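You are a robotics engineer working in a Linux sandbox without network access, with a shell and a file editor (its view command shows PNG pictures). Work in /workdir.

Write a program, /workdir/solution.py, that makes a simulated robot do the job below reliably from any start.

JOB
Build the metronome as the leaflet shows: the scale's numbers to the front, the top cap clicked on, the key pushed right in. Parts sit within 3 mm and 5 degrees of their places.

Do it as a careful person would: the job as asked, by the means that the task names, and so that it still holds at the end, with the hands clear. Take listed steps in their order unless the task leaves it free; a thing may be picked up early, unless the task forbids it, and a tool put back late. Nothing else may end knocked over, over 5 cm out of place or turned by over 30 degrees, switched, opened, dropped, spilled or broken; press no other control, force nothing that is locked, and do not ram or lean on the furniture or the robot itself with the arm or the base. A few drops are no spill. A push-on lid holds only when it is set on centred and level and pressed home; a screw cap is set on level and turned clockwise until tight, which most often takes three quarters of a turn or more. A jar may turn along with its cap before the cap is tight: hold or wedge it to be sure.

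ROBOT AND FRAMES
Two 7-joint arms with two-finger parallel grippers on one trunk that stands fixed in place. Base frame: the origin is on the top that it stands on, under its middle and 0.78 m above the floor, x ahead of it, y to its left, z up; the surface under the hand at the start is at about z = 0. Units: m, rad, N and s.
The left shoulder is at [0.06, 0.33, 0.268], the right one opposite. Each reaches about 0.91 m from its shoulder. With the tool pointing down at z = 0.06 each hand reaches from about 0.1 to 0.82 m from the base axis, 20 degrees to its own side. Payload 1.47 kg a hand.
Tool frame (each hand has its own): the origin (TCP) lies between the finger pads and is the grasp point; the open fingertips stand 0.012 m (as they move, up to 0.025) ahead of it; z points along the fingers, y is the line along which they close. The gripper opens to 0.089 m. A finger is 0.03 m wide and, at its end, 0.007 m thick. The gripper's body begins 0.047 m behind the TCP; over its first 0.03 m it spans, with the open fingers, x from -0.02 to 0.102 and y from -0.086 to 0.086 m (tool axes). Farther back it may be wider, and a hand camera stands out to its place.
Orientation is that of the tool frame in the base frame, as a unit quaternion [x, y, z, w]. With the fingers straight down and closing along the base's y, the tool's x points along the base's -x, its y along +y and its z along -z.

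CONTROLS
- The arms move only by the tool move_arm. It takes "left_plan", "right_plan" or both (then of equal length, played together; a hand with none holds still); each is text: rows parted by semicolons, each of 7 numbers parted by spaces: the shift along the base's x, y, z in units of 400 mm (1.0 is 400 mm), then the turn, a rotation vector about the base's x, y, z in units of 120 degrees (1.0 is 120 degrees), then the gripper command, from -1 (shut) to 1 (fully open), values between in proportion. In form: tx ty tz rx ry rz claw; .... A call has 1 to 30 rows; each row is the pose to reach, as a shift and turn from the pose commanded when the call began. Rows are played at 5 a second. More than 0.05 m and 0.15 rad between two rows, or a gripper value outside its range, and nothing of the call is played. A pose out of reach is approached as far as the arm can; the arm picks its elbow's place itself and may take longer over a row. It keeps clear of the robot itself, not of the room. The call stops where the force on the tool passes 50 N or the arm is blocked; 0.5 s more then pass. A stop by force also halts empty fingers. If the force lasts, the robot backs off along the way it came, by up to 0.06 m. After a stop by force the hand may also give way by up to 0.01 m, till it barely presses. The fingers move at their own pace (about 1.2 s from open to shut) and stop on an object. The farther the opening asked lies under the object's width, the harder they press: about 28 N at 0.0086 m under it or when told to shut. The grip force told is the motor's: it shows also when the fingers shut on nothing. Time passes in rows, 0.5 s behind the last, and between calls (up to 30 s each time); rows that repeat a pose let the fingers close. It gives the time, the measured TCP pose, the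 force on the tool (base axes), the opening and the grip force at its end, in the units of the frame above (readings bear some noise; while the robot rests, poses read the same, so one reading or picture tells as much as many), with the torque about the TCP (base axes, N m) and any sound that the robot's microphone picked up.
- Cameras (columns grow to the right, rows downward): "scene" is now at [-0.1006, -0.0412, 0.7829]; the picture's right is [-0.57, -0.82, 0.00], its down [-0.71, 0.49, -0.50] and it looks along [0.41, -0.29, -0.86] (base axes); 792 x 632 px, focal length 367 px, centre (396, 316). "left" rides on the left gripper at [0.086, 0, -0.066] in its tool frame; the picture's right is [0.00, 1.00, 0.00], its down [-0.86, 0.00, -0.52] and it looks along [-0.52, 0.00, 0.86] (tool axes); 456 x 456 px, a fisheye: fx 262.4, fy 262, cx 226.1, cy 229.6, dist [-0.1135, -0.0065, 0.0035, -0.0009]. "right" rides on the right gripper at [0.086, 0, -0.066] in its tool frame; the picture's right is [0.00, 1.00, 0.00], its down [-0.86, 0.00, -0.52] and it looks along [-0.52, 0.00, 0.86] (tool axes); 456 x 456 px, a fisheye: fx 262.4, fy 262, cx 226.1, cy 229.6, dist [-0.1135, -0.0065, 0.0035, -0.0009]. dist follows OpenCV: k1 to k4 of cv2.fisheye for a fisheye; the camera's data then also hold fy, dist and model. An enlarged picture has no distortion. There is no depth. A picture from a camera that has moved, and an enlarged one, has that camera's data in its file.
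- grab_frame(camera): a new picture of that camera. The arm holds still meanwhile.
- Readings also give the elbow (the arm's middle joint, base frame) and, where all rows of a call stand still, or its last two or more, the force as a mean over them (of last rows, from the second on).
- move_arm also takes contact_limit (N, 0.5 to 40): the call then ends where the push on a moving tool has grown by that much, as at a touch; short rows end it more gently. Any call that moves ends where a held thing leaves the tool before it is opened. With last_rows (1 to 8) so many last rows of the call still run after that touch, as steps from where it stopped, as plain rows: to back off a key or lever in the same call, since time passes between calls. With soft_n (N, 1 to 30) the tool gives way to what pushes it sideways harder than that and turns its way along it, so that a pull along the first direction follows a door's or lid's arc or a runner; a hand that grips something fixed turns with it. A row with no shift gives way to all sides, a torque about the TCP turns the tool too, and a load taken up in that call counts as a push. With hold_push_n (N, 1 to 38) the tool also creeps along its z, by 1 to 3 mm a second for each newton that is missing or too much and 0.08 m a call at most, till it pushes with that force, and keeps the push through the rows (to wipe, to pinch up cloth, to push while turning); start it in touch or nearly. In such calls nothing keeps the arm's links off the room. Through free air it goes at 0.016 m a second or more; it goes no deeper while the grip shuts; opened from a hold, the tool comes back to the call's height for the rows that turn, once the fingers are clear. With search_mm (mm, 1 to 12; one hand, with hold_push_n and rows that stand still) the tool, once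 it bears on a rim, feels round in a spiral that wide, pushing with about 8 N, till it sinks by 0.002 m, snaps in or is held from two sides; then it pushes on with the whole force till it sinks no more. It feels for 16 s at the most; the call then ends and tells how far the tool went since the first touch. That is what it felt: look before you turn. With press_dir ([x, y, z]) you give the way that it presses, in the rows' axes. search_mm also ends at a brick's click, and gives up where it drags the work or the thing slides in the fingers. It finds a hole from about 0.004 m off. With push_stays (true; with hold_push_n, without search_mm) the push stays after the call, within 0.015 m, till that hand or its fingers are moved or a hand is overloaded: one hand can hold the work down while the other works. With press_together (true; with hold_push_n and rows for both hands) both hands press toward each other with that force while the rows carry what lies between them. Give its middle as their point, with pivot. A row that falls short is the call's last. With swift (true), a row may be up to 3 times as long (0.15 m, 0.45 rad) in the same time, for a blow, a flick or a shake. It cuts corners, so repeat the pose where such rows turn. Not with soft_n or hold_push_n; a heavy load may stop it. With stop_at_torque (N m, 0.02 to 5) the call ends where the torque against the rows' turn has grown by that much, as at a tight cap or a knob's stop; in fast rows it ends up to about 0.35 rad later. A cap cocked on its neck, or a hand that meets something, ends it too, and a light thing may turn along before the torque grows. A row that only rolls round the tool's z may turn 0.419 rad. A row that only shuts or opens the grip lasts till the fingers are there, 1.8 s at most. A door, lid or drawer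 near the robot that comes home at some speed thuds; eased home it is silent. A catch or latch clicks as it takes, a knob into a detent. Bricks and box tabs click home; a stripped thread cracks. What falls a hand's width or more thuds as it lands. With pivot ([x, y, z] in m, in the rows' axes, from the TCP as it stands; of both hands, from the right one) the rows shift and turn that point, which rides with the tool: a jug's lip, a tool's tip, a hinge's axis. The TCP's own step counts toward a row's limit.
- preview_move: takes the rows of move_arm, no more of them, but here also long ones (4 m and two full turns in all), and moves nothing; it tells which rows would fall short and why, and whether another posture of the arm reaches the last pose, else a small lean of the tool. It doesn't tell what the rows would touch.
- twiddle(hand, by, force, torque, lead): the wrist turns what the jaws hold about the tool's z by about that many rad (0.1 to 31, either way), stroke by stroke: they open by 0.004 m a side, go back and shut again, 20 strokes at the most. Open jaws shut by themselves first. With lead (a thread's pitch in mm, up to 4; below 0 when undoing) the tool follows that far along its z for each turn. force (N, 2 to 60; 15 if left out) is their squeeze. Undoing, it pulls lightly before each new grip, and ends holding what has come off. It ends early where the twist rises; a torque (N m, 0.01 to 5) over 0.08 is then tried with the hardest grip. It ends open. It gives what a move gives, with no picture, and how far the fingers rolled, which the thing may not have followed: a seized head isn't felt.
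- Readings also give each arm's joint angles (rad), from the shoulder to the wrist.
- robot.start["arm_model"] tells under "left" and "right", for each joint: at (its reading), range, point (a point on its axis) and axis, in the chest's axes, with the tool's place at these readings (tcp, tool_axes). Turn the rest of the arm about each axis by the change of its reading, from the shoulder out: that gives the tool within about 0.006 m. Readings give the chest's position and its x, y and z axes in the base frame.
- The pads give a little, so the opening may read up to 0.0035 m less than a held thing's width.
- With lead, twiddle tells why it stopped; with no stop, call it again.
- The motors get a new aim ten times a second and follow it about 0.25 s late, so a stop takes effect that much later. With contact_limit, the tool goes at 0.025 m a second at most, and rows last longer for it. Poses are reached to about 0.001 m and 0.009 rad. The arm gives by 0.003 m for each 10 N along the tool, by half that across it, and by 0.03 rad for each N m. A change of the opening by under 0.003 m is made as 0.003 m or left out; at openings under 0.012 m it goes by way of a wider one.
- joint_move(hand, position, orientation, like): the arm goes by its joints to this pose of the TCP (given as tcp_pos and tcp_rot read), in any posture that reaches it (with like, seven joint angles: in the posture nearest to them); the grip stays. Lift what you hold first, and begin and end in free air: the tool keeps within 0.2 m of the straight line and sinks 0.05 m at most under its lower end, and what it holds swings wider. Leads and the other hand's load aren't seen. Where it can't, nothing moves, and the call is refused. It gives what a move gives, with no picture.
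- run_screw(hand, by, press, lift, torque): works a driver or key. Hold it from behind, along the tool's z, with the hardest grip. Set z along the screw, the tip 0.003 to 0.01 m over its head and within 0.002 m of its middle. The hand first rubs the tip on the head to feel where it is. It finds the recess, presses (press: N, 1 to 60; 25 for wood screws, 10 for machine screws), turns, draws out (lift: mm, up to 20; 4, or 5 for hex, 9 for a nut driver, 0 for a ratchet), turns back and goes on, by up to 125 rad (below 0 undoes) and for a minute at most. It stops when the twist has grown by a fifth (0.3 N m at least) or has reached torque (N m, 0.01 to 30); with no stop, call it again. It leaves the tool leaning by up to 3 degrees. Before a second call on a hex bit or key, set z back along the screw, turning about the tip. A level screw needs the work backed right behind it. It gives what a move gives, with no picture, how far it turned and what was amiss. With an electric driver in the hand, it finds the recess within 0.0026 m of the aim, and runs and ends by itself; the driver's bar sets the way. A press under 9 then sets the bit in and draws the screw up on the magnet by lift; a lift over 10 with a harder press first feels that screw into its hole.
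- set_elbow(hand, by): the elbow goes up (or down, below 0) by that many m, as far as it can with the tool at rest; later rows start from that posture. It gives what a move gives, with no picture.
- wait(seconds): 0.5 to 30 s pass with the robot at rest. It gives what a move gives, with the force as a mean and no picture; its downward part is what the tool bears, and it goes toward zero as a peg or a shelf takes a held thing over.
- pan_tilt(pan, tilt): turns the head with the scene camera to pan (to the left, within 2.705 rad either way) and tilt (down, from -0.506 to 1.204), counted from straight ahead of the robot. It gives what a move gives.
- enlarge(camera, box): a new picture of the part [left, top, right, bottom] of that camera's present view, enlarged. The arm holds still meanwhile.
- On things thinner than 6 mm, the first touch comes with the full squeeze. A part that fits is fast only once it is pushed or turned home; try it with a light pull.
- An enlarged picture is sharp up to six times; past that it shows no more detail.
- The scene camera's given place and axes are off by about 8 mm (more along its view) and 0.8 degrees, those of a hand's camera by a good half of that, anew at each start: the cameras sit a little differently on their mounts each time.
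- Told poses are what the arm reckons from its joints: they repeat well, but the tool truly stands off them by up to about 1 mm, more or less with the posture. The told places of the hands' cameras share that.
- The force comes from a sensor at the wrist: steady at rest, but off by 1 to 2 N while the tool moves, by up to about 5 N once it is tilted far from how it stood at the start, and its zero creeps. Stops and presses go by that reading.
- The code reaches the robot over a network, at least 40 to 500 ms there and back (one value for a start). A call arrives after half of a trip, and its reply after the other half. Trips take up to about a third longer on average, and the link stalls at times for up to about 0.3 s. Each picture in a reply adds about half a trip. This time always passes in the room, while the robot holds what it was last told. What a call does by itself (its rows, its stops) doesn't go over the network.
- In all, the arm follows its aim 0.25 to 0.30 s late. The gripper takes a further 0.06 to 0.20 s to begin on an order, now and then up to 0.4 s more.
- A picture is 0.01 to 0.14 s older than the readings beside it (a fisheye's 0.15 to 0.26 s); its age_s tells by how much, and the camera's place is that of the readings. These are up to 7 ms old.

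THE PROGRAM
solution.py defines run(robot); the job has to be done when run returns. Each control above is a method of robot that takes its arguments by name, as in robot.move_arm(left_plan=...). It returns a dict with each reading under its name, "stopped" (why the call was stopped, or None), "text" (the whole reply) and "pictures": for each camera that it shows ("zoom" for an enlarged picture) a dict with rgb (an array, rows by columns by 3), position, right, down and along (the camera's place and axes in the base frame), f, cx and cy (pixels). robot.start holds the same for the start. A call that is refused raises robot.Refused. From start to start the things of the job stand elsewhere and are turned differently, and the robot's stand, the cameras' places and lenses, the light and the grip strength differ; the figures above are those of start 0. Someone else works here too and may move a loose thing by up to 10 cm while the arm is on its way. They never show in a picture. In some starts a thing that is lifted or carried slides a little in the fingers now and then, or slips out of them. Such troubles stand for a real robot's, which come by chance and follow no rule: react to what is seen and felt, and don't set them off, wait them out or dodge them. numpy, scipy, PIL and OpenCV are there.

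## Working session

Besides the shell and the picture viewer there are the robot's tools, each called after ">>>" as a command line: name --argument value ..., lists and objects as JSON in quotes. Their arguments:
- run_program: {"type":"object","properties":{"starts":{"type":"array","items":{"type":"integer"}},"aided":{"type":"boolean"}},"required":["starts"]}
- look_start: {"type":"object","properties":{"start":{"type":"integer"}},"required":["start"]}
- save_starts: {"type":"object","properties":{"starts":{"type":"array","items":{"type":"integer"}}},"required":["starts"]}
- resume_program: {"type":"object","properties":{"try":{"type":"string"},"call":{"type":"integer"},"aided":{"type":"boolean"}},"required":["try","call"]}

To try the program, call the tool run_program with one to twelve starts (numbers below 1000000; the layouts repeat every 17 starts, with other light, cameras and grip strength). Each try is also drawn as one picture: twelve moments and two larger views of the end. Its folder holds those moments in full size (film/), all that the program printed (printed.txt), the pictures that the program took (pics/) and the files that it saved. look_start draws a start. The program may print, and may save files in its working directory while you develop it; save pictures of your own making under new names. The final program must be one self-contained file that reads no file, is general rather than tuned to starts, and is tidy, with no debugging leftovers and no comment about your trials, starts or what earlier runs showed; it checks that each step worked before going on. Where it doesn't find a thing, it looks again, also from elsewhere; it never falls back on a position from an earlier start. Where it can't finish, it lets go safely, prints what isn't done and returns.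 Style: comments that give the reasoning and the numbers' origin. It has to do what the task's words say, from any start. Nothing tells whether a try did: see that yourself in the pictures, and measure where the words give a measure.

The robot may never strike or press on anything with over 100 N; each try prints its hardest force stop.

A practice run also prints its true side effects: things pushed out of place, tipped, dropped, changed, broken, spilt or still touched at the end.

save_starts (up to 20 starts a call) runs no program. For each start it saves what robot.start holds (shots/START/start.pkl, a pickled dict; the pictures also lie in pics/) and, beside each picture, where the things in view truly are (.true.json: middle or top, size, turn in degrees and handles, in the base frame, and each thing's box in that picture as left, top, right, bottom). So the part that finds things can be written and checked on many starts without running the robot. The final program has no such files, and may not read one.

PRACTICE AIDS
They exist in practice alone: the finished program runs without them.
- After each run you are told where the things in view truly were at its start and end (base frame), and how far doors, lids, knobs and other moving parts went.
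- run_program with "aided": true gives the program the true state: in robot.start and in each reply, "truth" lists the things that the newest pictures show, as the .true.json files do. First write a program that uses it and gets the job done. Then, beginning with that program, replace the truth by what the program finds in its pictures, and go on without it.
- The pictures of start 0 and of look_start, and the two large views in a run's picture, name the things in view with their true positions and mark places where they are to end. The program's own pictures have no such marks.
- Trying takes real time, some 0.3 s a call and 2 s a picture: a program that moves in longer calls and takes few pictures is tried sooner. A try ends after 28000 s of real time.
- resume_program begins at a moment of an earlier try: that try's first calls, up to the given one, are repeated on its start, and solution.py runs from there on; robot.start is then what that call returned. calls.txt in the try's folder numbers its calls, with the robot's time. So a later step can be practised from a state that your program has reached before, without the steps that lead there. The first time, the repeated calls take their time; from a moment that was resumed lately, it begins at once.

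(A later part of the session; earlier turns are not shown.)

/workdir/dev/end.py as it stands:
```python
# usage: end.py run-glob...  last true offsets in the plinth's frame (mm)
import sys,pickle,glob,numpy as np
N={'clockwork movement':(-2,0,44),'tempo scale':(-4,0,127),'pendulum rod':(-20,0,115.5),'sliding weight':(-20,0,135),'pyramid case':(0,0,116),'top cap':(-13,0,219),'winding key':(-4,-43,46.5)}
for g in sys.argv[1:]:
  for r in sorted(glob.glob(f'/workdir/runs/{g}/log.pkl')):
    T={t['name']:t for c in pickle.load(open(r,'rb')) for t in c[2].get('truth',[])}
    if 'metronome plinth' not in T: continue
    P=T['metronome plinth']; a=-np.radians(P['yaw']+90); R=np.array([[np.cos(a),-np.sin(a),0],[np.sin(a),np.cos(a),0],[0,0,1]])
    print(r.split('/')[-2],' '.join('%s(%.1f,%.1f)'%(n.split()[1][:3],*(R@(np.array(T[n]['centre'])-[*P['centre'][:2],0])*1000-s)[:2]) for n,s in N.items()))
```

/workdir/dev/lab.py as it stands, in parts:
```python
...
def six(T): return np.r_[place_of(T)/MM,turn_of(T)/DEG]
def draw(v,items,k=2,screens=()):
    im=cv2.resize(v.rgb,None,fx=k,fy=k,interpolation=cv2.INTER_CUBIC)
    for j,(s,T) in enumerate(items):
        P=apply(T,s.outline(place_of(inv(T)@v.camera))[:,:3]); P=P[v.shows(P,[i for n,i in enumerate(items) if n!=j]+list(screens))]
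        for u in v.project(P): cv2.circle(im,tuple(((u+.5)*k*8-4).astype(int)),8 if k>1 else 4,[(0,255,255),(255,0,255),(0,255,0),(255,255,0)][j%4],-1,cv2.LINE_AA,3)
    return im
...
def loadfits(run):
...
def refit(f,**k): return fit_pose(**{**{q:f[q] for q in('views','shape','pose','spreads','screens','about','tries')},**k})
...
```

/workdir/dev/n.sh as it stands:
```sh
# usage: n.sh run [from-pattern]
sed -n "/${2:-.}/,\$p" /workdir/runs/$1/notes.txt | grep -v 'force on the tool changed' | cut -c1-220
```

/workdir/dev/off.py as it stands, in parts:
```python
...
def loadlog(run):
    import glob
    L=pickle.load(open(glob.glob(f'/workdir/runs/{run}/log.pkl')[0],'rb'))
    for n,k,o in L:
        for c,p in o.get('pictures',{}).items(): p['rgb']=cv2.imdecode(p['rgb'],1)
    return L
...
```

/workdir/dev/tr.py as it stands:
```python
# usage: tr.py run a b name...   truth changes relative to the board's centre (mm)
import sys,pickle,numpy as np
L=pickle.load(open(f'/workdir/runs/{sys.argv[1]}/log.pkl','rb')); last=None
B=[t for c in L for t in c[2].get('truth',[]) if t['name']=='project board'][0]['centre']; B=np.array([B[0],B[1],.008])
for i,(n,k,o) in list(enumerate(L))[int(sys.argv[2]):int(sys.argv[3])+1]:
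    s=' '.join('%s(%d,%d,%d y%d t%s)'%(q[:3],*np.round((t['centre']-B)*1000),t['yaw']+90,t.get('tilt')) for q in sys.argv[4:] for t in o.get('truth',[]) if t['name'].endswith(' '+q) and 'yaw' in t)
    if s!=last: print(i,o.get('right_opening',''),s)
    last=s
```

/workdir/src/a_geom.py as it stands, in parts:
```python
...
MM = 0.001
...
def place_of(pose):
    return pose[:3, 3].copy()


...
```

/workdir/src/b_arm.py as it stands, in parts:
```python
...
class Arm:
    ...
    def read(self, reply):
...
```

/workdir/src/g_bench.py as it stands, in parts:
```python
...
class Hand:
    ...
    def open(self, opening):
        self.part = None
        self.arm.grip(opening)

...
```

>>> run_program --starts '[26,27,28,29,30,31]' --aided true

```text
start 26: the program ran to its end; ended at 869 s after 417 calls; force stops 0; side effects: none; picture: runs/029_start26/film.png
truly, at the start (base frame, m): clockwork movement middle [0.256, -0.204, 0.028], turned -174.0 degrees; tempo scale middle [0.309, -0.175, 0.083], turned -90.0 degrees; pendulum rod middle [0.302, -0.103, 0.086], turned -90.0 degrees; sliding weight middle [0.197, -0.015, 0.016], turned 99.0 degrees; pyramid case middle [0.272, -0.485, 0.1], turned -96.0 degrees; winding key middle [0.212, -0.601, 0.022], turned -90.0 degrees; top cap middle [0.297, -0.595, 0.022], turned -90.0 degrees; mug middle [0.588, -0.119, 0.588], turned -95.0 degrees; rechargeable battery middle [0.576, 0.157, 0.547], turned -87.0 degrees; desk calculator seven button middle [0.559, -0.268, 0.561], slid to -0.0 (shut 0.0, open 0.003); desk calculator eight button middle [0.585, -0.265, 0.561], slid to -0.0 (shut 0.0, open 0.003); desk calculator four button middle [0.562, -0.294, 0.561], slid to -0.0 (shut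 0.0, open 0.003); desk calculator middle [0.6, -0.282, 0.549], turned 5.0 degrees; desk calculator nine button middle [0.611, -0.263, 0.561], slid to -0.0 (shut 0.0, open 0.003); desk calculator five button middle [0.588, -0.291, 0.561], slid to -0.0 (shut 0.0, open 0.003); desk calculator one button middle [0.564, -0.32, 0.561], slid to -0.0 (shut 0.0, open 0.003)
truly, at the end (base frame, m): clockwork movement middle [0.257, -0.309, 0.044], turned -92.0 degrees; tempo scale middle [0.25, -0.309, 0.127], turned -92.0 degrees; pendulum rod middle [0.238, -0.31, 0.115], turned -106.0 degrees; sliding weight middle [0.237, -0.309, 0.135], turned 36.0 degrees; pyramid case middle [0.258, -0.309, 0.116], turned -90.0 degrees; winding key middle [0.254, -0.352, 0.047], turned -91.0 degrees; top cap middle [0.246, -0.309, 0.219], turned -90.0 degrees; ultrasonic cleaner lid middle [0.497, -0.66, 0.124], turned to -0.0 degrees (shut 0.0, open 100.0); ultrasonic cleaner start button middle [0.407, -0.72, 0.048], slid to -0.0 (shut 0.0, open 0.003); rechargeable battery middle [0.576, 0.157, 0.547], turned -87.0 degrees; ultrasonic cleaner middle [0.478, -0.66, 0.06], turned -90.0 degrees; leaflet middle [0.45, -0.31, 0.154], turned -90.0 degrees; metronome plinth middle [0.259, -0.31, 0.023], turned -90.0 degrees; battery tester middle [0.584, 0.068, 0.563], turned 12.0 degrees; battery tester contact spring middle [0.569, 0.036, 0.574], slid to -0.0 (shut 0.0, open 0.002); project board middle [0.259, -0.31, 0.019], turned -90.0 degrees
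truly, parts that move: desk calculator seven button slides from 0 (shut) to 3 (open) mm: -0 at the start, -0 to -0 on the way, -0 at the end; desk calculator eight button slides from 0 (shut) to 3 (open) mm: -0 at the start, -0 to -0 on the way, -0 at the end; desk calculator four button slides from 0 (shut) to 3 (open) mm: -0 at the start, -0 to -0 on the way, -0 at the end; desk calculator nine button slides from 0 (shut) to 3 (open) mm: -0 at the start, -0 to -0 on the way, -0 at the end; desk calculator five button slides from 0 (shut) to 3 (open) mm: -0 at the start, -0 to -0 on the way, -0 at the end; desk calculator one button slides from 0 (shut) to 3 (open) mm: -0 at the start, -0 to -0 on the way, -0 at the end; ultrasonic cleaner start button slides from 0 (shut) to 3 (open) mm: -0 at the start, -0 to -0 on the way, -0 at the end; ultrasonic cleaner lid turns from 0 (shut) to 100 (open) degrees: -0 at the start, -0 to -0 on the way, -0 at the end
Trying again: the movement slipped out of the fingers.
Trying again: the case does not go in.
The metronome is built.

start 27: the program ran to its end; ended at 945 s after 520 calls; force stops 0; side effects: none; picture: runs/029_start27/film.png
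truly, at the start (base frame, m): clockwork movement middle [0.22, -0.185, 0.028], turned -82.0 degrees; tempo scale middle [0.309, -0.175, 0.083], turned -90.0 degrees; pendulum rod middle [0.302, -0.103, 0.086], turned -90.0 degrees; sliding weight middle [0.197, -0.021, 0.016], turned -98.0 degrees; pyramid case middle [0.27, -0.439, 0.1], turned 91.0 degrees; winding key middle [0.211, -0.601, 0.022], turned -90.0 degrees; top cap middle [0.278, -0.591, 0.022], turned 126.0 degrees; cell phone middle [0.589, 0.029, 0.545], turned -78.0 degrees; mug middle [0.588, -0.119, 0.588], turned -95.0 degrees; battery tester middle [0.587, 0.052, 0.563], turned 5.0 degrees; desk calculator seven button middle [0.549, -0.255, 0.561], slid to -0.0 (shut 0.0, open 0.003); desk calculator four button middle [0.55, -0.281, 0.561], slid to -0.0 (shut 0.0, open 0.003); desk calculator eight button middle [0.575, -0.254, 0.561], slid to -0.0 (shut 0.0, open 0.003); rechargeable battery middle [0.582, 0.161, 0.547], turned -75.0 degrees; silver bangle middle [0.28, -0.82, 0.006], turned 0.0 degrees; desk calculator five button middle [0.576, -0.28, 0.561], slid to -0.0 (shut 0.0, open 0.003)
truly, at the end (base frame, m): clockwork movement middle [0.259, -0.303, 0.044], turned -92.0 degrees; tempo scale middle [0.261, -0.303, 0.127], turned -92.0 degrees; pendulum rod middle [0.241, -0.305, 0.115], turned 132.0 degrees; sliding weight middle [0.241, -0.306, 0.135], turned 104.0 degrees; pyramid case middle [0.26, -0.302, 0.116], turned -90.0 degrees; winding key middle [0.257, -0.376, 0.044], turned -97.0 degrees; top cap middle [0.248, -0.302, 0.219], turned 91.0 degrees; rechargeable battery middle [0.536, 0.233, 0.547], turned -63.0 degrees; ultrasonic cleaner lid middle [0.497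, -0.66, 0.124], turned to -0.0 degrees (shut 0.0, open 100.0); ultrasonic cleaner start button middle [0.407, -0.72, 0.048], slid to -0.0 (shut 0.0, open 0.003); rechargeable battery middle [0.582, 0.161, 0.547], turned -75.0 degrees; ultrasonic cleaner middle [0.478, -0.66, 0.06], turned -90.0 degrees; leaflet middle [0.45, -0.31, 0.154], turned -90.0 degrees; metronome plinth middle [0.261, -0.304, 0.023], turned -90.0 degrees; project board middle [0.259, -0.308, 0.019], turned -90.0 degrees; battery tester middle [0.587, 0.052, 0.563], turned 5.0 degrees
truly, parts that move: desk calculator seven button slides from 0 (shut) to 3 (open) mm: -0 at the start, -0 to -0 on the way, -0 at the end; desk calculator four button slides from 0 (shut) to 3 (open) mm: -0 at the start, -0 to -0 on the way, -0 at the end; desk calculator eight button slides from 0 (shut) to 3 (open) mm: -0 at the start, -0 to -0 on the way, -0 at the end; desk calculator five button slides from 0 (shut) to 3 (open) mm: -0 at the start, -0 to -0 on the way, -0 at the end; ultrasonic cleaner start button slides from 0 (shut) to 3 (open) mm: -0 at the start, -0 to -0 on the way, -0 at the end; ultrasonic cleaner lid turns from 0 (shut) to 100 (open) degrees: -0 at the start, -0 to -0 on the way, -0 at the end; desk calculator clear button slides from 0 (shut) to 3 (open) mm: -0 at the start, -0 to -0 on the way, -0 at the end; desk calculator one button slides from 0 (shut) to 3 (open) mm: -0 at the start, -0 to -0 on the way, -0 at the end
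Trying again: the key does not go in.
Trying again: the key is not on its seat.
The metronome is built.

start 28: the program ran to its end; ended at 688 s after 377 calls; force stops 0; side effects: none; picture: runs/029_start28/film.png
truly, at the start (base frame, m): clockwork movement middle [0.22, -0.135, 0.028], turned -82.0 degrees; tempo scale middle [0.309, -0.125, 0.083], turned -90.0 degrees; pendulum rod middle [0.302, -0.053, 0.086], turned -90.0 degrees; sliding weight middle [0.231, -0.041, 0.016], turned 40.0 degrees; pyramid case middle [0.264, -0.396, 0.1], turned -177.0 degrees; winding key middle [0.211, -0.551, 0.022], turned -90.0 degrees; top cap middle [0.31, -0.546, 0.022], turned 47.0 degrees; leaflet middle [0.45, -0.26, 0.154], turned -90.0 degrees; bench lamp middle [0.501, 0.06, 0.228], turned -90.0 degrees; metronome plinth middle [0.259, -0.26, 0.023], turned -90.0 degrees; desk calculator seven button middle [0.557, -0.214, 0.561], slid to -0.0 (shut 0.0, open 0.003); project board middle [0.259, -0.26, 0.019], turned -90.0 degrees; mug middle [0.588, -0.069, 0.588], turned -95.0 degrees; cell phone middle [0.591, 0.084, 0.545], turned -83.0 degrees; desk calculator middle [0.598, -0.227, 0.549], turned 7.0 degrees; silver bangle middle [0.28, -0.77, 0.006], turned 0.0 degrees
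truly, at the end (base frame, m): clockwork movement middle [0.258, -0.258, 0.044], turned -92.0 degrees; tempo scale middle [0.256, -0.259, 0.127], turned -92.0 degrees; pendulum rod middle [0.24, -0.26, 0.115], turned -106.0 degrees; sliding weight middle [0.239, -0.261, 0.135], turned -7.0 degrees; pyramid case middle [0.258, -0.26, 0.116], turned -90.0 degrees; winding key middle [0.254, -0.302, 0.047], turned -92.0 degrees; top cap middle [0.246, -0.26, 0.219], turned 0.0 degrees; ultrasonic cleaner lid middle [0.497, -0.61, 0.124], turned to -0.0 degrees (shut 0.0, open 100.0); ultrasonic cleaner start button middle [0.407, -0.67, 0.048], slid to -0.0 (shut 0.0, open 0.003); ultrasonic cleaner middle [0.478, -0.61, 0.06], turned -90.0 degrees; leaflet middle [0.45, -0.26, 0.154], turned -90.0 degrees; metronome plinth middle [0.26, -0.259, 0.023], turned -90.0 degrees; project board middle [0.259, -0.26, 0.019], turned -90.0 degrees; silver bangle middle [0.28, -0.77, 0.006], turned 0.0 degrees; cell phone middle [0.591, 0.084, 0.545], turned -83.0 degrees; running medal middle [0.36, -0.78, 0.003], turned 0.0 degrees
truly, parts that move: desk calculator seven button slides from 0 (shut) to 3 (open) mm: -0 at the start, -0 to -0 on the way, -0 at the end; ultrasonic cleaner start button slides from 0 (shut) to 3 (open) mm: -0 at the start, -0 to -0 on the way, -0 at the end; ultrasonic cleaner lid turns from 0 (shut) to 100 (open) degrees: -0 at the start, -0 to -0 on the way, -0 at the end; sewing machine presser foot lever slides from 0 (shut) to 16 (open) mm: 0 at the start, 0 to 0 on the way, 0 at the end
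The metronome is built.

start 29: the program ran to its end; ended at 772 s after 397 calls; force stops 0; side effects: none; picture: runs/029_start29/film.png
truly, at the start (base frame, m): clockwork movement middle [0.2, -0.106, 0.028], turned 147.0 degrees; tempo scale middle [0.309, -0.175, 0.083], turned -90.0 degrees; pendulum rod middle [0.302, -0.103, 0.086], turned -90.0 degrees; sliding weight middle [0.196, -0.03, 0.016], turned 44.0 degrees; pyramid case middle [0.2, -0.471, 0.1], turned -93.0 degrees; winding key middle [0.211, -0.601, 0.022], turned -90.0 degrees; top cap middle [0.321, -0.59, 0.022], turned 154.0 degrees; mug middle [0.588, -0.119, 0.588], turned -95.0 degrees; bench lamp middle [0.501, 0.01, 0.228], turned -90.0 degrees; silver bangle middle [0.28, -0.82, 0.006], turned 0.0 degrees
truly, at the end (base frame, m): clockwork movement middle [0.258, -0.308, 0.044], turned -92.0 degrees; tempo scale middle [0.256, -0.308, 0.127], turned -92.0 degrees; pendulum rod middle [0.24, -0.31, 0.115], turned -105.0 degrees; sliding weight middle [0.24, -0.311, 0.135], turned -26.0 degrees; pyramid case middle [0.259, -0.31, 0.116], turned -90.0 degrees; winding key middle [0.254, -0.352, 0.046], turned -92.0 degrees; top cap middle [0.246, -0.31, 0.219], turned -91.0 degrees; ultrasonic cleaner lid middle [0.497, -0.66, 0.124], turned to -0.0 degrees (shut 0.0, open 100.0); ultrasonic cleaner start button middle [0.407, -0.72, 0.048], slid to -0.0 (shut 0.0, open 0.003); ultrasonic cleaner middle [0.478, -0.66, 0.06], turned -90.0 degrees; leaflet middle [0.45, -0.31, 0.154], turned -90.0 degrees; metronome plinth middle [0.26, -0.309, 0.023], turned -90.0 degrees; project board middle [0.259, -0.31, 0.019], turned -90.0 degrees; silver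 bangle middle [0.28, -0.82, 0.006], turned 0.0 degrees; battery tester middle [0.592, 0.047, 0.563], turned 5.0 degrees; cell phone middle [0.594, 0.024, 0.545], turned -77.0 degrees
truly, parts that move: ultrasonic cleaner start button slides from 0 (shut) to 3 (open) mm: -0 at the start, -0 to -0 on the way, -0 at the end; ultrasonic cleaner lid turns from 0 (shut) to 100 (open) degrees: -0 at the start, -0 to -0 on the way, -0 at the end; bench lamp switch slides from 0 (shut) to 2 (open) mm: -0 at the start, -0 to -0 on the way, -0 at the end
The metronome is built.

start 30: the program ran to its end; ended at 624 s after 308 calls; force stops 0; side effects: none; picture: runs/029_start30/film.png
truly, at the start (base frame, m): clockwork movement middle [0.23, -0.041, 0.028], turned 107.0 degrees; tempo scale middle [0.309, -0.175, 0.083], turned -90.0 degrees; pendulum rod middle [0.302, -0.103, 0.086], turned -90.0 degrees; sliding weight middle [0.258, -0.207, 0.016], turned -30.0 degrees; pyramid case middle [0.272, -0.485, 0.1], turned -96.0 degrees; winding key middle [0.212, -0.601, 0.022], turned -90.0 degrees; top cap middle [0.297, -0.595, 0.022], turned -90.0 degrees; cell phone middle [0.583, 0.045, 0.545], turned -78.0 degrees; battery tester middle [0.581, 0.069, 0.563], turned 4.0 degrees; mug middle [0.588, -0.119, 0.588], turned -95.0 degrees; desk calculator seven button middle [0.553, -0.264, 0.561], slid to -0.0 (shut 0.0, open 0.003); desk calculator middle [0.595, -0.275, 0.549], turned 10.0 degrees; silver bangle middle [0.28, -0.82, 0.006], turned 0.0 degrees; bench lamp middle [0.501, 0.01, 0.228], turned -90.0 degrees; ultrasonic cleaner start button middle [0.407, -0.72, 0.048], slid to -0.0 (shut 0.0, open 0.003); running medal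 middle [0.36, -0.83, 0.003], turned 0.0 degrees
truly, at the end (base frame, m): clockwork movement middle [0.258, -0.309, 0.044], turned -92.0 degrees; tempo scale middle [0.256, -0.309, 0.127], turned -92.0 degrees; pendulum rod middle [0.239, -0.31, 0.115], turned -106.0 degrees; sliding weight middle [0.24, -0.311, 0.135], turned -55.0 degrees; pyramid case middle [0.259, -0.31, 0.116], turned -90.0 degrees; winding key middle [0.255, -0.353, 0.047], turned -91.0 degrees; top cap middle [0.246, -0.31, 0.219], turned -90.0 degrees; ultrasonic cleaner lid middle [0.497, -0.66, 0.124], turned to -0.0 degrees (shut 0.0, open 100.0); ultrasonic cleaner start button middle [0.407, -0.72, 0.048], slid to -0.0 (shut 0.0, open 0.003); ultrasonic cleaner middle [0.478, -0.66, 0.06], turned -90.0 degrees; leaflet middle [0.45, -0.31, 0.154], turned -90.0 degrees; battery tester middle [0.581, 0.069, 0.563], turned 4.0 degrees; battery tester contact spring middle [0.562, 0.039, 0.574], slid to -0.0 (shut 0.0, open 0.002); metronome plinth middle [0.26, -0.31, 0.023], turned -90.0 degrees; cell phone middle [0.583, 0.045, 0.545], turned -78.0 degrees; project board middle [0.259, -0.31, 0.019], turned -90.0 degrees
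truly, parts that move: desk calculator seven button slides from 0 (shut) to 3 (open) mm: -0 at the start, -0 to -0 on the way, -0 at the end; ultrasonic cleaner start button slides from 0 (shut) to 3 (open) mm: -0 at the start, -0 to -0 on the way, -0 at the end; ultrasonic cleaner lid turns from 0 (shut) to 100 (open) degrees: -0 at the start, -0 to -0 on the way, -0 at the end; bench lamp switch slides from 0 (shut) to 2 (open) mm: -0 at the start, -0 to -0 on the way, -0 at the end; battery tester contact spring slides from 0 (shut) to 2 (open) mm: -0 at the start, -0 to -0 on the way, -0 at the end
Trying again: the movement is not where it was.
The metronome is built.

start 31: the program ran to its end; ended at 909 s after 354 calls; force stops 0; side effects: none; picture: runs/029_start31/film.png
truly, at the start (base frame, m): clockwork movement middle [0.258, -0.187, 0.028], turned -6.0 degrees; tempo scale middle [0.309, -0.175, 0.083], turned -90.0 degrees; pendulum rod middle [0.302, -0.103, 0.086], turned -90.0 degrees; sliding weight middle [0.26, -0.127, 0.016], turned -98.0 degrees; pyramid case middle [0.222, -0.452, 0.1], turned 78.0 degrees; winding key middle [0.211, -0.601, 0.022], turned -90.0 degrees; top cap middle [0.286, -0.592, 0.022], turned -72.0 degrees; mug middle [0.588, -0.119, 0.588], turned -95.0 degrees; desk calculator seven button middle [0.542, -0.258, 0.561], slid to -0.0 (shut 0.0, open 0.003); desk calculator eight button middle [0.568, -0.256, 0.561], slid to -0.0 (shut 0.0, open 0.003); desk calculator four button middle [0.544, -0.284, 0.561], slid to -0.0 (shut 0.0, open 0.003); desk calculator middle [0.582, -0.273, 0.549], turned 4.0 degrees; desk calculator nine button middle [0.594, -0.254, 0.561], slid to -0.0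 (shut 0.0, open 0.003); desk calculator five button middle [0.57, -0.282, 0.561], slid to -0.0 (shut 0.0, open 0.003); desk calculator one button middle [0.546, -0.31, 0.561], slid to -0.0 (shut 0.0, open 0.003); desk calculator six button middle [0.596, -0.28, 0.561], slid to -0.0 (shut 0.0, open 0.003)
truly, at the end (base frame, m): clockwork movement middle [0.258, -0.308, 0.044], turned -92.0 degrees; tempo scale middle [0.256, -0.307, 0.127], turned -92.0 degrees; pendulum rod middle [0.24, -0.31, 0.115], turned -105.0 degrees; sliding weight middle [0.24, -0.31, 0.135], turned -129.0 degrees; pyramid case middle [0.259, -0.31, 0.116], turned -90.0 degrees; winding key middle [0.255, -0.352, 0.046], turned -91.0 degrees; top cap middle [0.246, -0.31, 0.219], turned 0.0 degrees; ultrasonic cleaner lid middle [0.497, -0.66, 0.124], turned to -0.0 degrees (shut 0.0, open 100.0); ultrasonic cleaner start button middle [0.407, -0.72, 0.048], slid to -0.0 (shut 0.0, open 0.003); ultrasonic cleaner middle [0.478, -0.66, 0.06], turned -90.0 degrees; leaflet middle [0.45, -0.31, 0.154], turned -90.0 degrees; metronome plinth middle [0.26, -0.309, 0.023], turned -90.0 degrees; project board middle [0.259, -0.31, 0.019], turned -90.0 degrees; silver bangle middle [0.28, -0.82, 0.006], turned 0.0 degrees; running medal middle [0.36, -0.83, 0.003], turned 0.0 degrees; rechargeable battery middle [0.567, -0.439, 0.547], turned -114.0 degrees
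truly, parts that move: desk calculator seven button slides from 0 (shut) to 3 (open) mm: -0 at the start, -0 to -0 on the way, -0 at the end; desk calculator eight button slides from 0 (shut) to 3 (open) mm: -0 at the start, -0 to -0 on the way, -0 at the end; desk calculator four button slides from 0 (shut) to 3 (open) mm: -0 at the start, -0 to -0 on the way, -0 at the end; desk calculator nine button slides from 0 (shut) to 3 (open) mm: -0 at the start, -0 to -0 on the way, -0 at the end; desk calculator five button slides from 0 (shut) to 3 (open) mm: -0 at the start, -0 to -0 on the way, -0 at the end; desk calculator one button slides from 0 (shut) to 3 (open) mm: -0 at the start, -0 to -0 on the way, -0 at the end; desk calculator six button slides from 0 (shut) to 3 (open) mm: -0 at the start, -0 to -0 on the way, -0 at the end; ultrasonic cleaner start button slides from 0 (shut) to 3 (open) mm: -0 at the start, -0 to -0 on the way, -0 at the end
Trying again: the case slipped out of the fingers.
Trying again: the case slipped out of the fingers.
The metronome is built.
```

```bash
cd /workdir && python dev/end.py '029*'; python dev/lean.py '029*' | sed 's/LEFT /l/g; s/PRESS /p/g; s/SETTL /s /g'; sh dev/n.sh 029_start27 '== key' | grep -v '^[0-9]* back' | cut -c1-200 | awk 'NR<14 || /==|TROUBLE|check|proud|find|likely|window|held|see/' | head -50; python dev/tr.py 029_start27 235 520 plinth key | awk 'NR%6==1' | head -30
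```

```text
029_start26 mov(-0.0,1.0) sca(-5.0,1.0) rod(-1.0,0.0) wei(-2.0,1.0) cas(-1.0,1.0) cap(-0.0,1.0) key(-1.0,1.0)
029_start27 mov(-0.0,1.0) sca(4.0,1.0) rod(-0.0,-1.0) wei(-0.0,-2.0) cas(-1.0,2.0) cap(-0.0,2.0) key(-0.0,-29.0)
029_start28 mov(-0.0,1.0) sca(-0.0,0.0) rod(-0.0,-1.0) wei(-1.0,-2.0) cas(-2.0,-1.0) cap(-1.0,-1.0) key(-2.0,0.0)
029_start29 mov(-0.0,1.0) sca(-0.0,1.0) rod(-0.0,-1.0) wei(-0.0,-2.0) cas(-1.0,-1.0) cap(-1.0,-1.0) key(-2.0,0.0)
029_start30 mov(-0.0,1.0) sca(-0.0,1.0) rod(-1.0,0.0) wei(-0.0,-1.0) cas(-1.0,0.0) cap(-1.0,0.0) key(-1.0,0.0)
029_start31 mov(-0.0,1.0) sca(-0.0,2.0) rod(-0.0,-1.0) wei(-0.0,-1.0) cas(-1.0,-1.0) cap(-1.0,-1.0) key(-1.0,0.0)
029_start26 191:(-1,0)y-2 lp199:(-0,-2)y-2 s CASE lll235:(-2,-2)y-2 lllllllllllCASE lps CAP lpKEY lPRESS
029_start27 149:(-1,-2)y-1 lps CASE lps CAP lpKEY ll268:(-0,-4)y-2 pl307:(-0,-2)y-2t1 309:(-1,0)y-2t1 311:(-1,2)y-2t1 314:(-1,-2)y-2t1 pl341:(-0,-4)y-2 348:(-0,-1)y-2t1 349:(1,4)y-2t2 355:(-0,7)y-2t4 p390:(-1,3)y0 KEY 408:(-0,2)y-2 lll432:(-1,7)y-2t2 l436:(-0,-4)y-2 KEY pKEY PRESS
029_start28 228:(-0,-2)y0 lps CASE lps CAP lpKEY l338:(-1,-3)y-2 PRESS
029_start29 239:(-0,-3)y-2 lps CASE lps CAP lpKEY lPRESS
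029_start30 159:(-1,-2)y0 lps CASE lps CAP lpKEY 261:(-0,-3)y-1 lPRESS
029_start31 154:(-0,-1)y-1 lps 165:(-1,-3)y-1 CASE CASE CASE lps CAP lpKEY l327:(-0,-2)y-2 PRESS
236 == key 0 False False
238 see key [1.5 0.2 0.0 0.1 -2.2 1.2] 0.67
241 see key [-0.1 -0.4 0.1 0.1 -2.1 -0.6] 0.62
244 held key [0.4 -0.2 0.3 0.2 -0.1 -0.2] 0.51 0.52
251 held key [-0.1 -0.1 -2.7 -1.5 0.0 0.1] 0.58 0.54
251 base plinth [0.1 0.6 0.1 -0.0 0.0 -0.1] 0.78
254 left 17.27 force [0.1 -0.1 -0.1] at [-0.2 -17.3 -0.2 0.2 0.1 0.2]
258 left 16.97 force [-0.1 0.0 -0.1] at [-1.5 -17.0 0.7 0.2 0.1 0.2]
286 press 16.8:3 16.8:5 16.7:7 16.7:9 16.7:13 16.5:15 16.2:17 16.2:17 16.1:19 16.0:19 15.7:15 15.8:11 15.8:7 15.9:3 16.0:3 15.9:1 force [0.4 -0.8 -0.2] False [-2.5 -15.9 -1.8 0.1 -0.1 0.0]
289 left 16.07 force [-0.2 0.0 0.1] at [-0.6 -16.1 -1.3 0.2 -0.0 0.1]
323 press 16.1:2 16.1:4 16.0:6 15.9:10 15.8:12 15.3:15 15.1:16 14.9:18 14.8:20 14.1:21 13.9:22 13.4:23 13.1:22 13.2:20 13.3:16 13.3:12 13.4:8 13.4:4 13.5:2 force [0.9 -2.4 0.3] False [-1.1 -13.5 -4.6 
327 held key [0.0 -1.1 1.3 0.6 0.1 -0.2] 0.61 0.57
327 base plinth [0.5 2.3 0.0 -0.0 0.0 -0.1] 0.78
400 check plinth [0.1 6.7 0.3 -0.1 0.1 -0.0] 0.64
400 proud [1.2 -14.6 1.1 1.2 1.9 0.5] 0.61
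400 check key [1.1 -13.7 -0.2 0.1 1.8 0.5] 0.54
400 == key 0 False False
403 see key [0.5 -0.2 -0.0 0.0 -1.4 0.4] 0.63
406 see key [0.1 -0.6 0.0 -0.0 -1.0 -0.2] 0.60
409 held key [0.5 0.4 -11.6 0.1 -0.1 -0.2] 0.66 0.66
416 held key [0.2 0.4 -13.8 0.0 -0.1 -0.0] 0.65 0.65
422 held key [-0.1 0.0 0.1 -0.0 -0.1 0.3] 0.68 0.66
428 held key [0.0 -0.1 -0.2 -0.2 -0.1 0.1] 0.67 0.63
431 TROUBLE the key does not go in
433 held key [0.7 -1.1 -0.0 -0.1 -0.0 -0.4] 0.63 0.57
444 likely key [-4.6 -33.0 39.0 -0.3 -0.4 -0.4] 0.16
444 likely key [-49.2 -298.2 14.1 0.1 -0.0 -0.2] 0.18
449 likely plinth [0.8 6.6 0.4 -0.1 0.2 -0.1] 0.66
449 find plinth [0.8 6.6 0.4 -0.1 0.2 -0.1] 1.00
449 likely key [-4.3 -35.7 39.0 -0.1 -1.4 -0.8] 0.55
449 find key [-4.3 -35.7 39.0 -0.1 -1.4 -0.8] 1.00
449 == key 0 True False
478 check plinth [0.4 6.6 0.4 -0.1 0.3 0.0] 0.70
478 proud [-0.3 -4.8 -0.4 0.5 -1.0 -0.4] 0.31
478 check key [-0.4 -1.5 -0.2 0.3 1.1 -0.5] 0.28
478 TROUBLE the key is not on its seat
482 likely key [-3.4 -34.1 39.0 -0.3 0.7 0.5] 0.27
482 likely key [-49.2 -297.8 14.0 0.1 -0.3 -0.3] 0.17
487 likely plinth [0.4 6.5 0.4 -0.1 0.3 -0.1] 0.61
487 find plinth [0.4 6.5 0.4 -0.1 0.3 -0.1] 1.00
487 likely key [-4.1 -36.7 39.0 -0.1 -1.1 0.1] 0.44
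487 find key [-4.1 -36.7 39.0 -0.1 -1.1 0.1] 1.00
487 == key 0 True False
514 check plinth [0.4 6.7 0.4 -0.2 0.3 0.1] 0.70
514 proud [-0.6 -10.8 -1.0 -1.0 0.1 3.6] 0.37
514 check key [0.5 -2.1 -0.1 0.1 1.7 -0.1] 0.32
518 window [-1.0 -3.1] 0.32
235 0.0888 key(-48,-291,14 y0 t0)
251  pli(1,0,15 y0 t0) key(-4,-99,35 y1 t5)
257 0.004 pli(1,0,15 y0 t0) key(-6,-60,37 y1 t3)
277 0.004 pli(1,1,15 y0 t0) key(-6,-58,37 y0 t3)
294 0.004 pli(1,1,15 y0 t0) key(-5,-58,36 y1 t3)
309 0.004 pli(1,2,16 y0 t1) key(-4,-56,36 y1 t3)
323 0.004 pli(1,2,15 y0 t0) key(-5,-57,35 y0 t2)
331 0.004 pli(1,2,15 y0 t0) key(-3,-57,37 y1 t3)
349 0.004 pli(1,3,17 y0 t2) key(-2,-55,38 y0 t3)
357 0.004 pli(2,5,17 y0 t2) key(-2,-53,38 y0 t7)
363 0.0044 pli(2,5,16 y0 t2) key(-4,-46,37 y-1 t15)
371 0.0048 pli(2,6,16 y0 t1) key(-3,-44,36 y-1 t20)
390 0.022 pli(2,6,15 y0 t0) key(-3,-50,33 y0 t10)
418 0.004 pli(2,6,15 y0 t0) key(-5,-74,65 y1 t2)
429 0.004 pli(2,6,15 y0 t0) key(-4,-92,66 y0 t2)
436 0.022 pli(2,6,15 y0 t0) key(-4,-84,36 y-42 t90)
456 0.0044 pli(2,6,15 y0 t0) key(-5,-84,36 y91 t90)
463 0.0044 pli(2,6,15 y0 t0) key(-5,-77,36 y90 t90)
470 0.022 pli(2,6,15 y0 t0) key(-3,-75,36 y-17 t90)
497 0.0044 pli(2,6,15 y0 t0) key(-3,-74,36 y86 t90)
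503 0.0044 pli(2,6,15 y0 t0) key(-3,-66,36 y75 t90)
```

```bash
cd /workdir && python dev/tr.py 029_start27 241 254 key; python - <<'E'
exec(open('dev/lab.py').read())
np.set_printoptions(precision=1)
ims=[]
for s,cs in [('029_start27',(251,327,416)),('027_start21',(242,)),('029_start30',None)]:
    F=loadfits(s); L=loadlog(s)
    for f in F:
      if f['name']=='key' and len(f['views'])==2 and f['about'] is not None and f['spreads'][2]!=9 and (cs is None or f['call'] in cs):
        T={t['name'].split()[-1]:t for k in L[:f['call']+1] for t in k[2].get('truth',[])}['key']
        print(s,f['call'],'tilt',T['tilt'],end=' ')
        for sp,n in (((2,1,2,.7,1.5,1),3),((4,1,4,.7,5,1),6)):
            r=refit(f,spreads=sp,tries=n); print((place_of(r[0])-T['centre'])/MM,six(r[0])[3].round(1),r[1].round(2),end=' | ')
        print()
        if len(ims)<2: ims.append(cv2.resize(draw(f['views'][0],[(f['shape'],r[0])],2),(550,550)))
print(f['views'][0].rgb.shape)
cv2.imwrite('/tmp/m.png',np.hstack(ims)[...,::-1])
E
```

```text
241  key(-48,-291,14 y0 t0)
242 0.004 key(-47,-291,14 y0 t0)
243 0.004 key(-50,-291,69 y0 t0)
245 0.004 key(-50,-291,69 y0 t1)
249 0.004 key(-4,-98,35 y1 t5)
251  key(-4,-99,35 y1 t5)
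252 0.004 key(-4,-98,38 y1 t3)
253 0.004 key(-5,-60,37 y1 t3)
254 0.004 key(-4,-59,37 y1 t3)
029_start27 251 tilt 5 [-0.5  0.7  0.6] -1.7 0.58 | [-0.5  0.6  0.4] -3.3 0.59 | 
029_start27 327 tilt 2 [0.1 0.6 0.9] 0.7 0.61 | [0.1 0.5 1.2] 0.3 0.62 | 
029_start27 416 tilt 2 [ -0.1   1.5 -12.5] -0.3 0.58 | [-0.2  2.6 -7.6] 5.3 0.64 | 
027_start21 242 tilt 1 [ 1.1 -0.3 -0.2] 0.3 0.55 | [ 1.1 -0.2 -0.6] 0.7 0.55 | 
029_start30 258 tilt 1 [ 0.7 -0.5  0.4] 0.2 0.59 | [ 0.7 -0.5 -0. ] 0.7 0.61 | 
(456, 456, 3)
```

View /tmp/m.png

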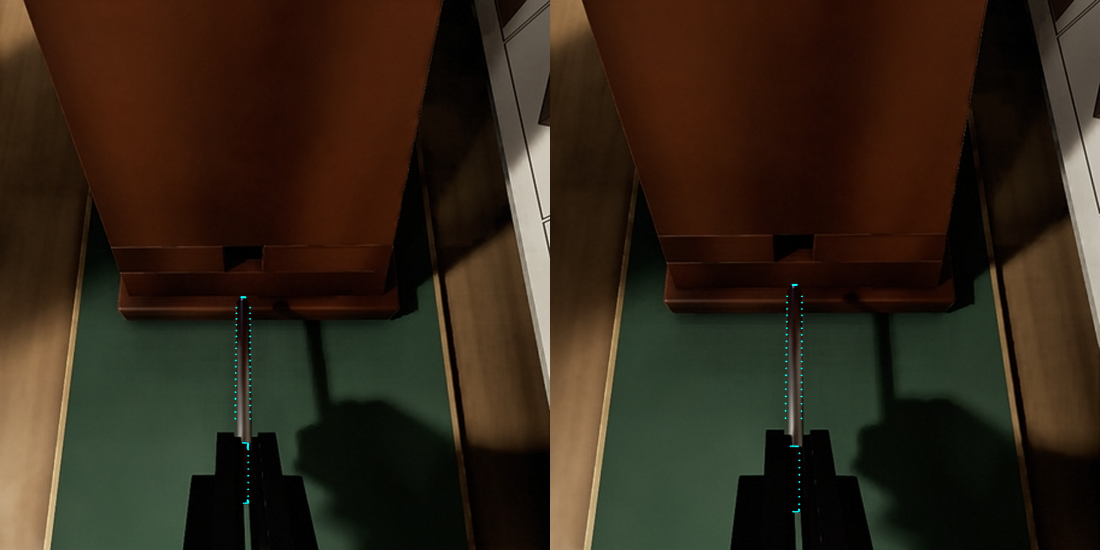

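```bash
cd /workdir && sh dev/n.sh 029_start26 '== case' | sed '/== cap/q' | grep -vE 'proud|find|likely' | cut -c1-150 | awk 'NR<12 || !/left/'; python dev/tr.py 029_start26 222 245 plinth scale case | head -14; for s in 28 29; do sh dev/n.sh 029_start$s | sed '/== case/q' | grep -E '==|left' | cut -d' ' -f2,3,9,10 | tr '\n' ';' | cut -c1-900; echo; done
```

```text
211 == case 0 False False
213 see case [-6.9 9.9 -0.0 0.2 -0.1 -1.6] 0.45
216 see case [-5.7 0.3 0.1 0.0 -0.0 2.1] 0.45
219 held case [-14.7 -2.7 1.3 -0.5 4.1 1.2] 0.62 0.56
222 held case [-1.6 1.9 -0.6 0.6 0.4 -2.0] 0.60 0.59
222 base plinth [0.3 0.5 -0.0 -0.0 0.0 0.1] 0.48
226 left 4.45 force [0.5 0.3 1.7] at [0.6 0.8 4.4 0.1 0.1 0.1]
229 left 4.15 force [0.3 0.0 1.3] at [-2.1 -0.2 4.2 -0.1 0.2 0.1]
232 left 3.85 force [0.3 0.2 1.5] at [-1.4 -1.5 3.9 -0.1 0.2 0.1]
235 left 4.35 force [0.4 0.1 1.1] at [-0.3 0.5 4.3 -0.1 -0.1 0.1]
238 left 4.54 force [0.1 0.2 1.7] at [1.8 -1.0 4.5 0.1 -0.1 0.1]
246 held case [3.5 -1.7 0.7 -0.6 -1.1 2.0] 0.58 0.63
246 base plinth [0.3 0.7 -0.0 -0.0 0.0 0.2] 0.53
255 held case [-4.6 2.2 1.1 0.6 0.8 -2.2] 0.55 0.60
255 base plinth [0.3 0.7 0.0 0.0 0.0 0.1] 0.51
276 TROUBLE the case does not go in
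278 SLID
278 held case [-9.4 -2.3 -7.2 -0.7 4.1 0.8] 0.58 0.58
289 == case 0 False False
291 see case [0.1 -0.5 0.1 0.1 -0.1 0.5] 0.76
294 see case [-0.2 0.2 -0.0 0.2 0.1 -0.5] 0.66
297 held case [-1.1 -1.0 -0.2 0.1 0.1 0.3] 0.73 0.74
300 held case [0.2 0.3 0.1 0.1 -0.1 -0.1] 0.79 0.80
300 base plinth [0.4 0.6 -0.0 0.0 0.0 -0.1] 0.49
308 press -0.1:3 -0.1:6 -0.2:3 0.0:2 force [0.8 -0.4 1.9] True [0.0 0.5 0.0 0.2 -0.1 -0.1]
312 settle [0.9 -0.4 0.0 0.2 -0.1 -0.1] [0.3 -0.6 0.2]
321 check case [0.9 0.4 0.1 -0.1 0.2 0.1] 0.66
321 off case [1.2 0.5]
321 == cap 8 False False
222  sca(-4,1,119 y-2 t0) cas(-8,2,295 y-3 t4)
223 0.0545 sca(-4,1,119 y-2 t0) cas(-7,1,295 y0 t4)
224 0.0545 pli(0,0,15 y0 t0) sca(-4,1,119 y-2 t0) cas(-7,1,176 y0 t4)
225 0.0545 pli(0,0,15 y0 t0) sca(-4,1,119 y-2 t0) cas(-6,2,125 y0 t4)
226 0.0545 pli(0,0,15 y0 t0) sca(-5,1,119 y-2 t1) cas(-6,1,112 y0 t4)
227 0.0545 pli(0,0,15 y0 t0) sca(-5,1,119 y-2 t1) cas(-7,1,116 y0 t4)
228 0.0545 pli(0,0,15 y0 t0) sca(-6,1,119 y-2 t1) cas(-9,0,115 y0 t4)
229 0.0545 pli(0,0,15 y0 t0) sca(-6,1,119 y-2 t2) cas(-9,1,112 y0 t4)
230 0.0545 pli(0,0,15 y0 t0) sca(-6,1,119 y-2 t2) cas(-9,1,115 y0 t4)
231 0.0545 pli(0,0,15 y0 t0) sca(-6,1,119 y-2 t2) cas(-9,-1,115 y0 t4)
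232 0.0545 pli(0,0,15 y0 t0) sca(-6,1,119 y-2 t2) cas(-8,0,111 y0 t4)
233 0.0545 pli(0,0,15 y0 t0) sca(-6,1,119 y-2 t2) cas(-9,0,115 y0 t4)
234 0.0545 pli(0,0,15 y0 t0) sca(-6,1,119 y-2 t2) cas(-8,2,115 y0 t4)
235 0.0545 pli(0,0,15 y0 t0) sca(-6,1,119 y-2 t2) cas(-8,2,112 y0 t4)
== movement;left -0.08 [0.0 0.3;== scale;left 11.74 [1.2 0.4;left 11.74 [-0.5 0.3;left 11.74 [0.1 -0.5;left 11.54 [0.0 -0.1;left 11.74 [0.6 -0.8;left 11.84 [1.4 1.2;left 11.74 [0.6 0.3;left 11.74 [-0.2 -1.7;left 11.93 [-0.1 1.8;left 12.04 [-0.7 -0.3;left 11.84 [-0.9 0.9;left 11.94 [2.3 -0.6;left 11.94 [2.2 0.8;left 11.93 [-1.8 -0.6;left 11.74 [-0.0 -1.3;left 12.04 [-0.1 2.2;left 11.74 [0.1 -1.8;left 11.74 [1.4 2.3;left 11.94 [2.9 -0.1;left 11.91 [0.4 -0.1;left 12.00 [-0.7 0.6;left 11.81 [0.0 -0.6;left -0.10 [-0.1 1.3;== scale;== rod;left -0.54 [0.8 0.8;== weight;left -0.56 [1.3 -0.0;== case;

== movement;left 0.74 [0.1 -0.1;== scale;left 12.22 [0.2 0.2;left 12.12 [-1.3 -0.3;left 12.32 [0.6 -1.3;left 12.02 [-0.7 1.5;left 12.12 [-0.0 -0.5;left 12.02 [-0.1 1.1;left 12.02 [0.3 -0.6;left 12.32 [-0.6 -1.6;left 12.22 [0.8 0.9;left 12.12 [-1.5 -1.2;left 12.12 [-1.4 0.7;left 12.12 [2.5 -1.6;left 12.12 [1.6 0.9;left 12.12 [-1.9 0.2;left 12.22 [-1.2 -1.7;left 12.12 [-1.2 1.9;left 12.02 [1.0 -1.8;left 12.22 [1.5 1.1;left 12.12 [2.1 -0.3;left 12.00 [0.1 0.3;left 11.80 [-0.9 0.4;left -0.09 [-0.6 -1.4;== rod;left 25.33 [0.7 -0.7;left 25.63 [-1.4 -0.1;left 25.32 [-0.9 -0.6;left 25.43 [-0.8 1.4;left 25.32 [1.9 -1.8;left 25.13 [1.8 1.5;left 25.33 [2.0 0.1;left -0.64 [-0.8 0.0;== weight;left -0.07 [-0.1 0.6;== case;
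```

```bash
cd /workdir && for s in 26 27 28 29 30 31; do echo "-- $s"; sh dev/n.sh 029_start$s '== scale' | sed '/== rod/q' | grep -E 'held|base|check|press' | cut -c1-70; sh dev/n.sh 029_start$s '== scale' | sed '/== rod/q' | grep -c left; done; python - <<'E'
import pickle,re,numpy as np
for s in (28,29):
    L=pickle.load(open(f'/workdir/runs/029_start{s}/log.pkl','rb')); out=[]
    for l in open(f'/workdir/runs/029_start{s}/notes.txt'):
        if '== rod' in l: break
        if ' left ' in l:
            c=int(l.split()[0]); T={t['name'].split()[-1]:t for k in L[:c+1] for t in k[2].get('truth',[])}
            d=(np.array(T['scale']['centre'])-T['movement']['centre'])*1000+(2,0,0)
            out.append('(%d,%d y%d t%d)'%(round(d[0]),round(d[1]),T['scale']['yaw']-T['movement']['yaw'],T['scale']['tilt']))
    print(*out[1:])
E
sh dev/n.sh 029_start26 | grep -E 'find case'; python dev/tr.py 029_start26 0 218 case
```

```text
-- 26
117 held scale [0.7 0.2 -1.1 -0.1 0.2 -0.2] 0.72 0.74
121 held scale [-0.6 0.2 0.5 0.0 0.4 0.4] 0.73 0.73
121 base movement [0.2 -0.2 -0.0 0.0 0.0 -0.1] 0.65
128 press 0.4:3 0.4:6 0.5:3 0.5:1 force [0.2 -0.3 0.6] True [0.1 0.1 0
141 check scale [-0.8 -0.1 0.1 -0.2 0.4 -1.5] 0.67
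1
-- 27
58 held scale [-0.1 -0.5 -15.2 -0.2 0.1 -0.4] 0.69 0.69
62 held scale [0.2 -0.2 -0.9 -0.4 -0.1 0.1] 0.73 0.72
62 base movement [0.1 -0.4 -0.0 0.0 -0.0 -0.1] 0.67
87 press 0.5:3 0.5:7 0.5:3 0.5:1 force [-0.4 -0.4 1.0] True [0.3 0.5 0
100 check scale [-0.6 0.2 0.1 0.2 0.0 -1.1] 0.72
7
-- 28
59 held scale [-0.2 0.4 -0.6 0.2 0.1 -0.2] 0.79 0.79
63 held scale [-0.0 0.3 0.5 0.1 0.1 0.2] 0.83 0.83
63 base movement [0.3 -0.3 -0.0 0.0 -0.0 0.2] 0.65
126 held scale [-0.1 -0.1 0.0 -0.1 0.1 0.1] 0.83 0.83
126 base movement [-0.4 -0.2 -0.0 0.0 -0.0 -0.1] 0.66
142 press -0.1:3 -0.1:6 -0.2:3 -0.1:1 force [0.2 0.1 0.9] True [-0.3 0
155 check scale [0.2 0.8 0.1 0.1 -4.8 -0.4] 0.71
165 press 0.0:2 -0.1:4 -0.2:7 -0.1:4 -0.1:3 -0.1:1 force [0.1 -0.4 0.5
178 check scale [-0.0 -0.0 0.1 -0.0 -0.1 -0.7] 0.72
23
-- 29
70 held scale [0.0 0.1 0.3 -0.1 -0.1 -0.5] 0.77 0.77
74 held scale [-0.1 -0.2 -0.1 0.2 0.2 0.4] 0.80 0.80
74 base movement [0.1 0.5 0.0 -0.0 -0.0 0.1] 0.62
137 held scale [0.1 -0.3 -0.1 -0.0 0.0 0.2] 0.77 0.77
137 base movement [-0.1 -0.1 0.0 -0.0 -0.0 -0.0] 0.63
150 press -0.1:3 -0.1:7 -0.1:3 -0.1:1 force [0.4 -0.1 0.6] True [-0.9 
163 check scale [0.3 -0.3 0.1 -0.0 -0.1 -1.7] 0.61
22
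-- 30
85 held scale [-0.0 0.6 -0.2 0.3 -0.0 -0.3] 0.69 0.70
89 held scale [0.0 -0.1 0.0 -0.1 0.0 -0.1] 0.77 0.77
89 base movement [0.0 -0.1 -0.0 0.0 -0.0 -0.1] 0.65
96 press -0.3:3 -0.1:7 -0.2:3 -0.2:1 force [0.0 -0.2 0.6] True [-0.3 0
109 check scale [-0.6 -0.1 0.1 -0.2 -0.0 -1.5] 0.61
1
-- 31
80 held scale [-0.3 0.5 0.2 0.1 0.1 -0.2] 0.76 0.76
84 held scale [-0.2 -0.1 -0.1 -0.0 0.2 0.1] 0.77 0.76
84 base movement [-0.0 -0.0 -0.0 -0.0 -0.0 0.1] 0.65
91 press -0.1:3 -0.1:7 -0.1:3 -0.3:1 force [0.3 0.5 0.9] True [-0.5 -0
104 check scale [0.3 0.2 0.0 -0.0 -0.0 -1.3] 0.60
1
(1,0 y0 t0) (0,0 y0 t0) (0,0 y0 t0) (0,1 y0 t1) (1,-1 y0 t0) (1,1 y0 t0) (1,0 y0 t0) (0,-1 y0 t0) (0,2 y0 t0) (-1,0 y0 t0) (-1,1 y0 t0) (2,-1 y0 t0) (2,1 y0 t0) (-1,0 y0 t1) (0,-1 y0 t0) (0,2 y0 t0) (1,-2 y0 t1) (1,3 y0 t0) (3,0 y0 t0) (0,0 y-1 t0) (-1,0 y0 t0) (0,-1 y0 t0) (0,1 y0 t0)
(1,1 y0 t0) (0,1 y0 t0) (1,0 y1 t0) (0,2 y0 t0) (1,1 y0 t0) (1,2 y0 t0) (2,1 y0 t0) (1,0 y0 t0) (2,3 y0 t0) (0,0 y0 t0) (0,2 y0 t0) (3,0 y0 t0) (3,2 y0 t0) (-1,1 y0 t0) (0,-1 y0 t0) (0,3 y0 t0) (2,-1 y0 t0) (2,2 y0 t0) (3,1 y0 t0) (1,2 y0 t0) (0,1 y0 t0) (0,0 y0 t0)
20 find case [12.4 -174.7 0.1 -0.0 -0.2 -5.9] 0.63
52 find case [12.7 -174.6 0.1 -0.0 -0.2 -5.8] 0.60
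284 find case [5.7 -157.3 0.1 -0.1 -0.2 -0.9] 0.58
0 0.0888 cas(13,-175,92 y-6 t0)
212 0.0629 cas(-14,-161,92 y-6 t0)
217 0.0545 cas(-15,-162,92 y-6 t0)
218 0.0545 cas(-15,-161,103 y-6 t0)
```

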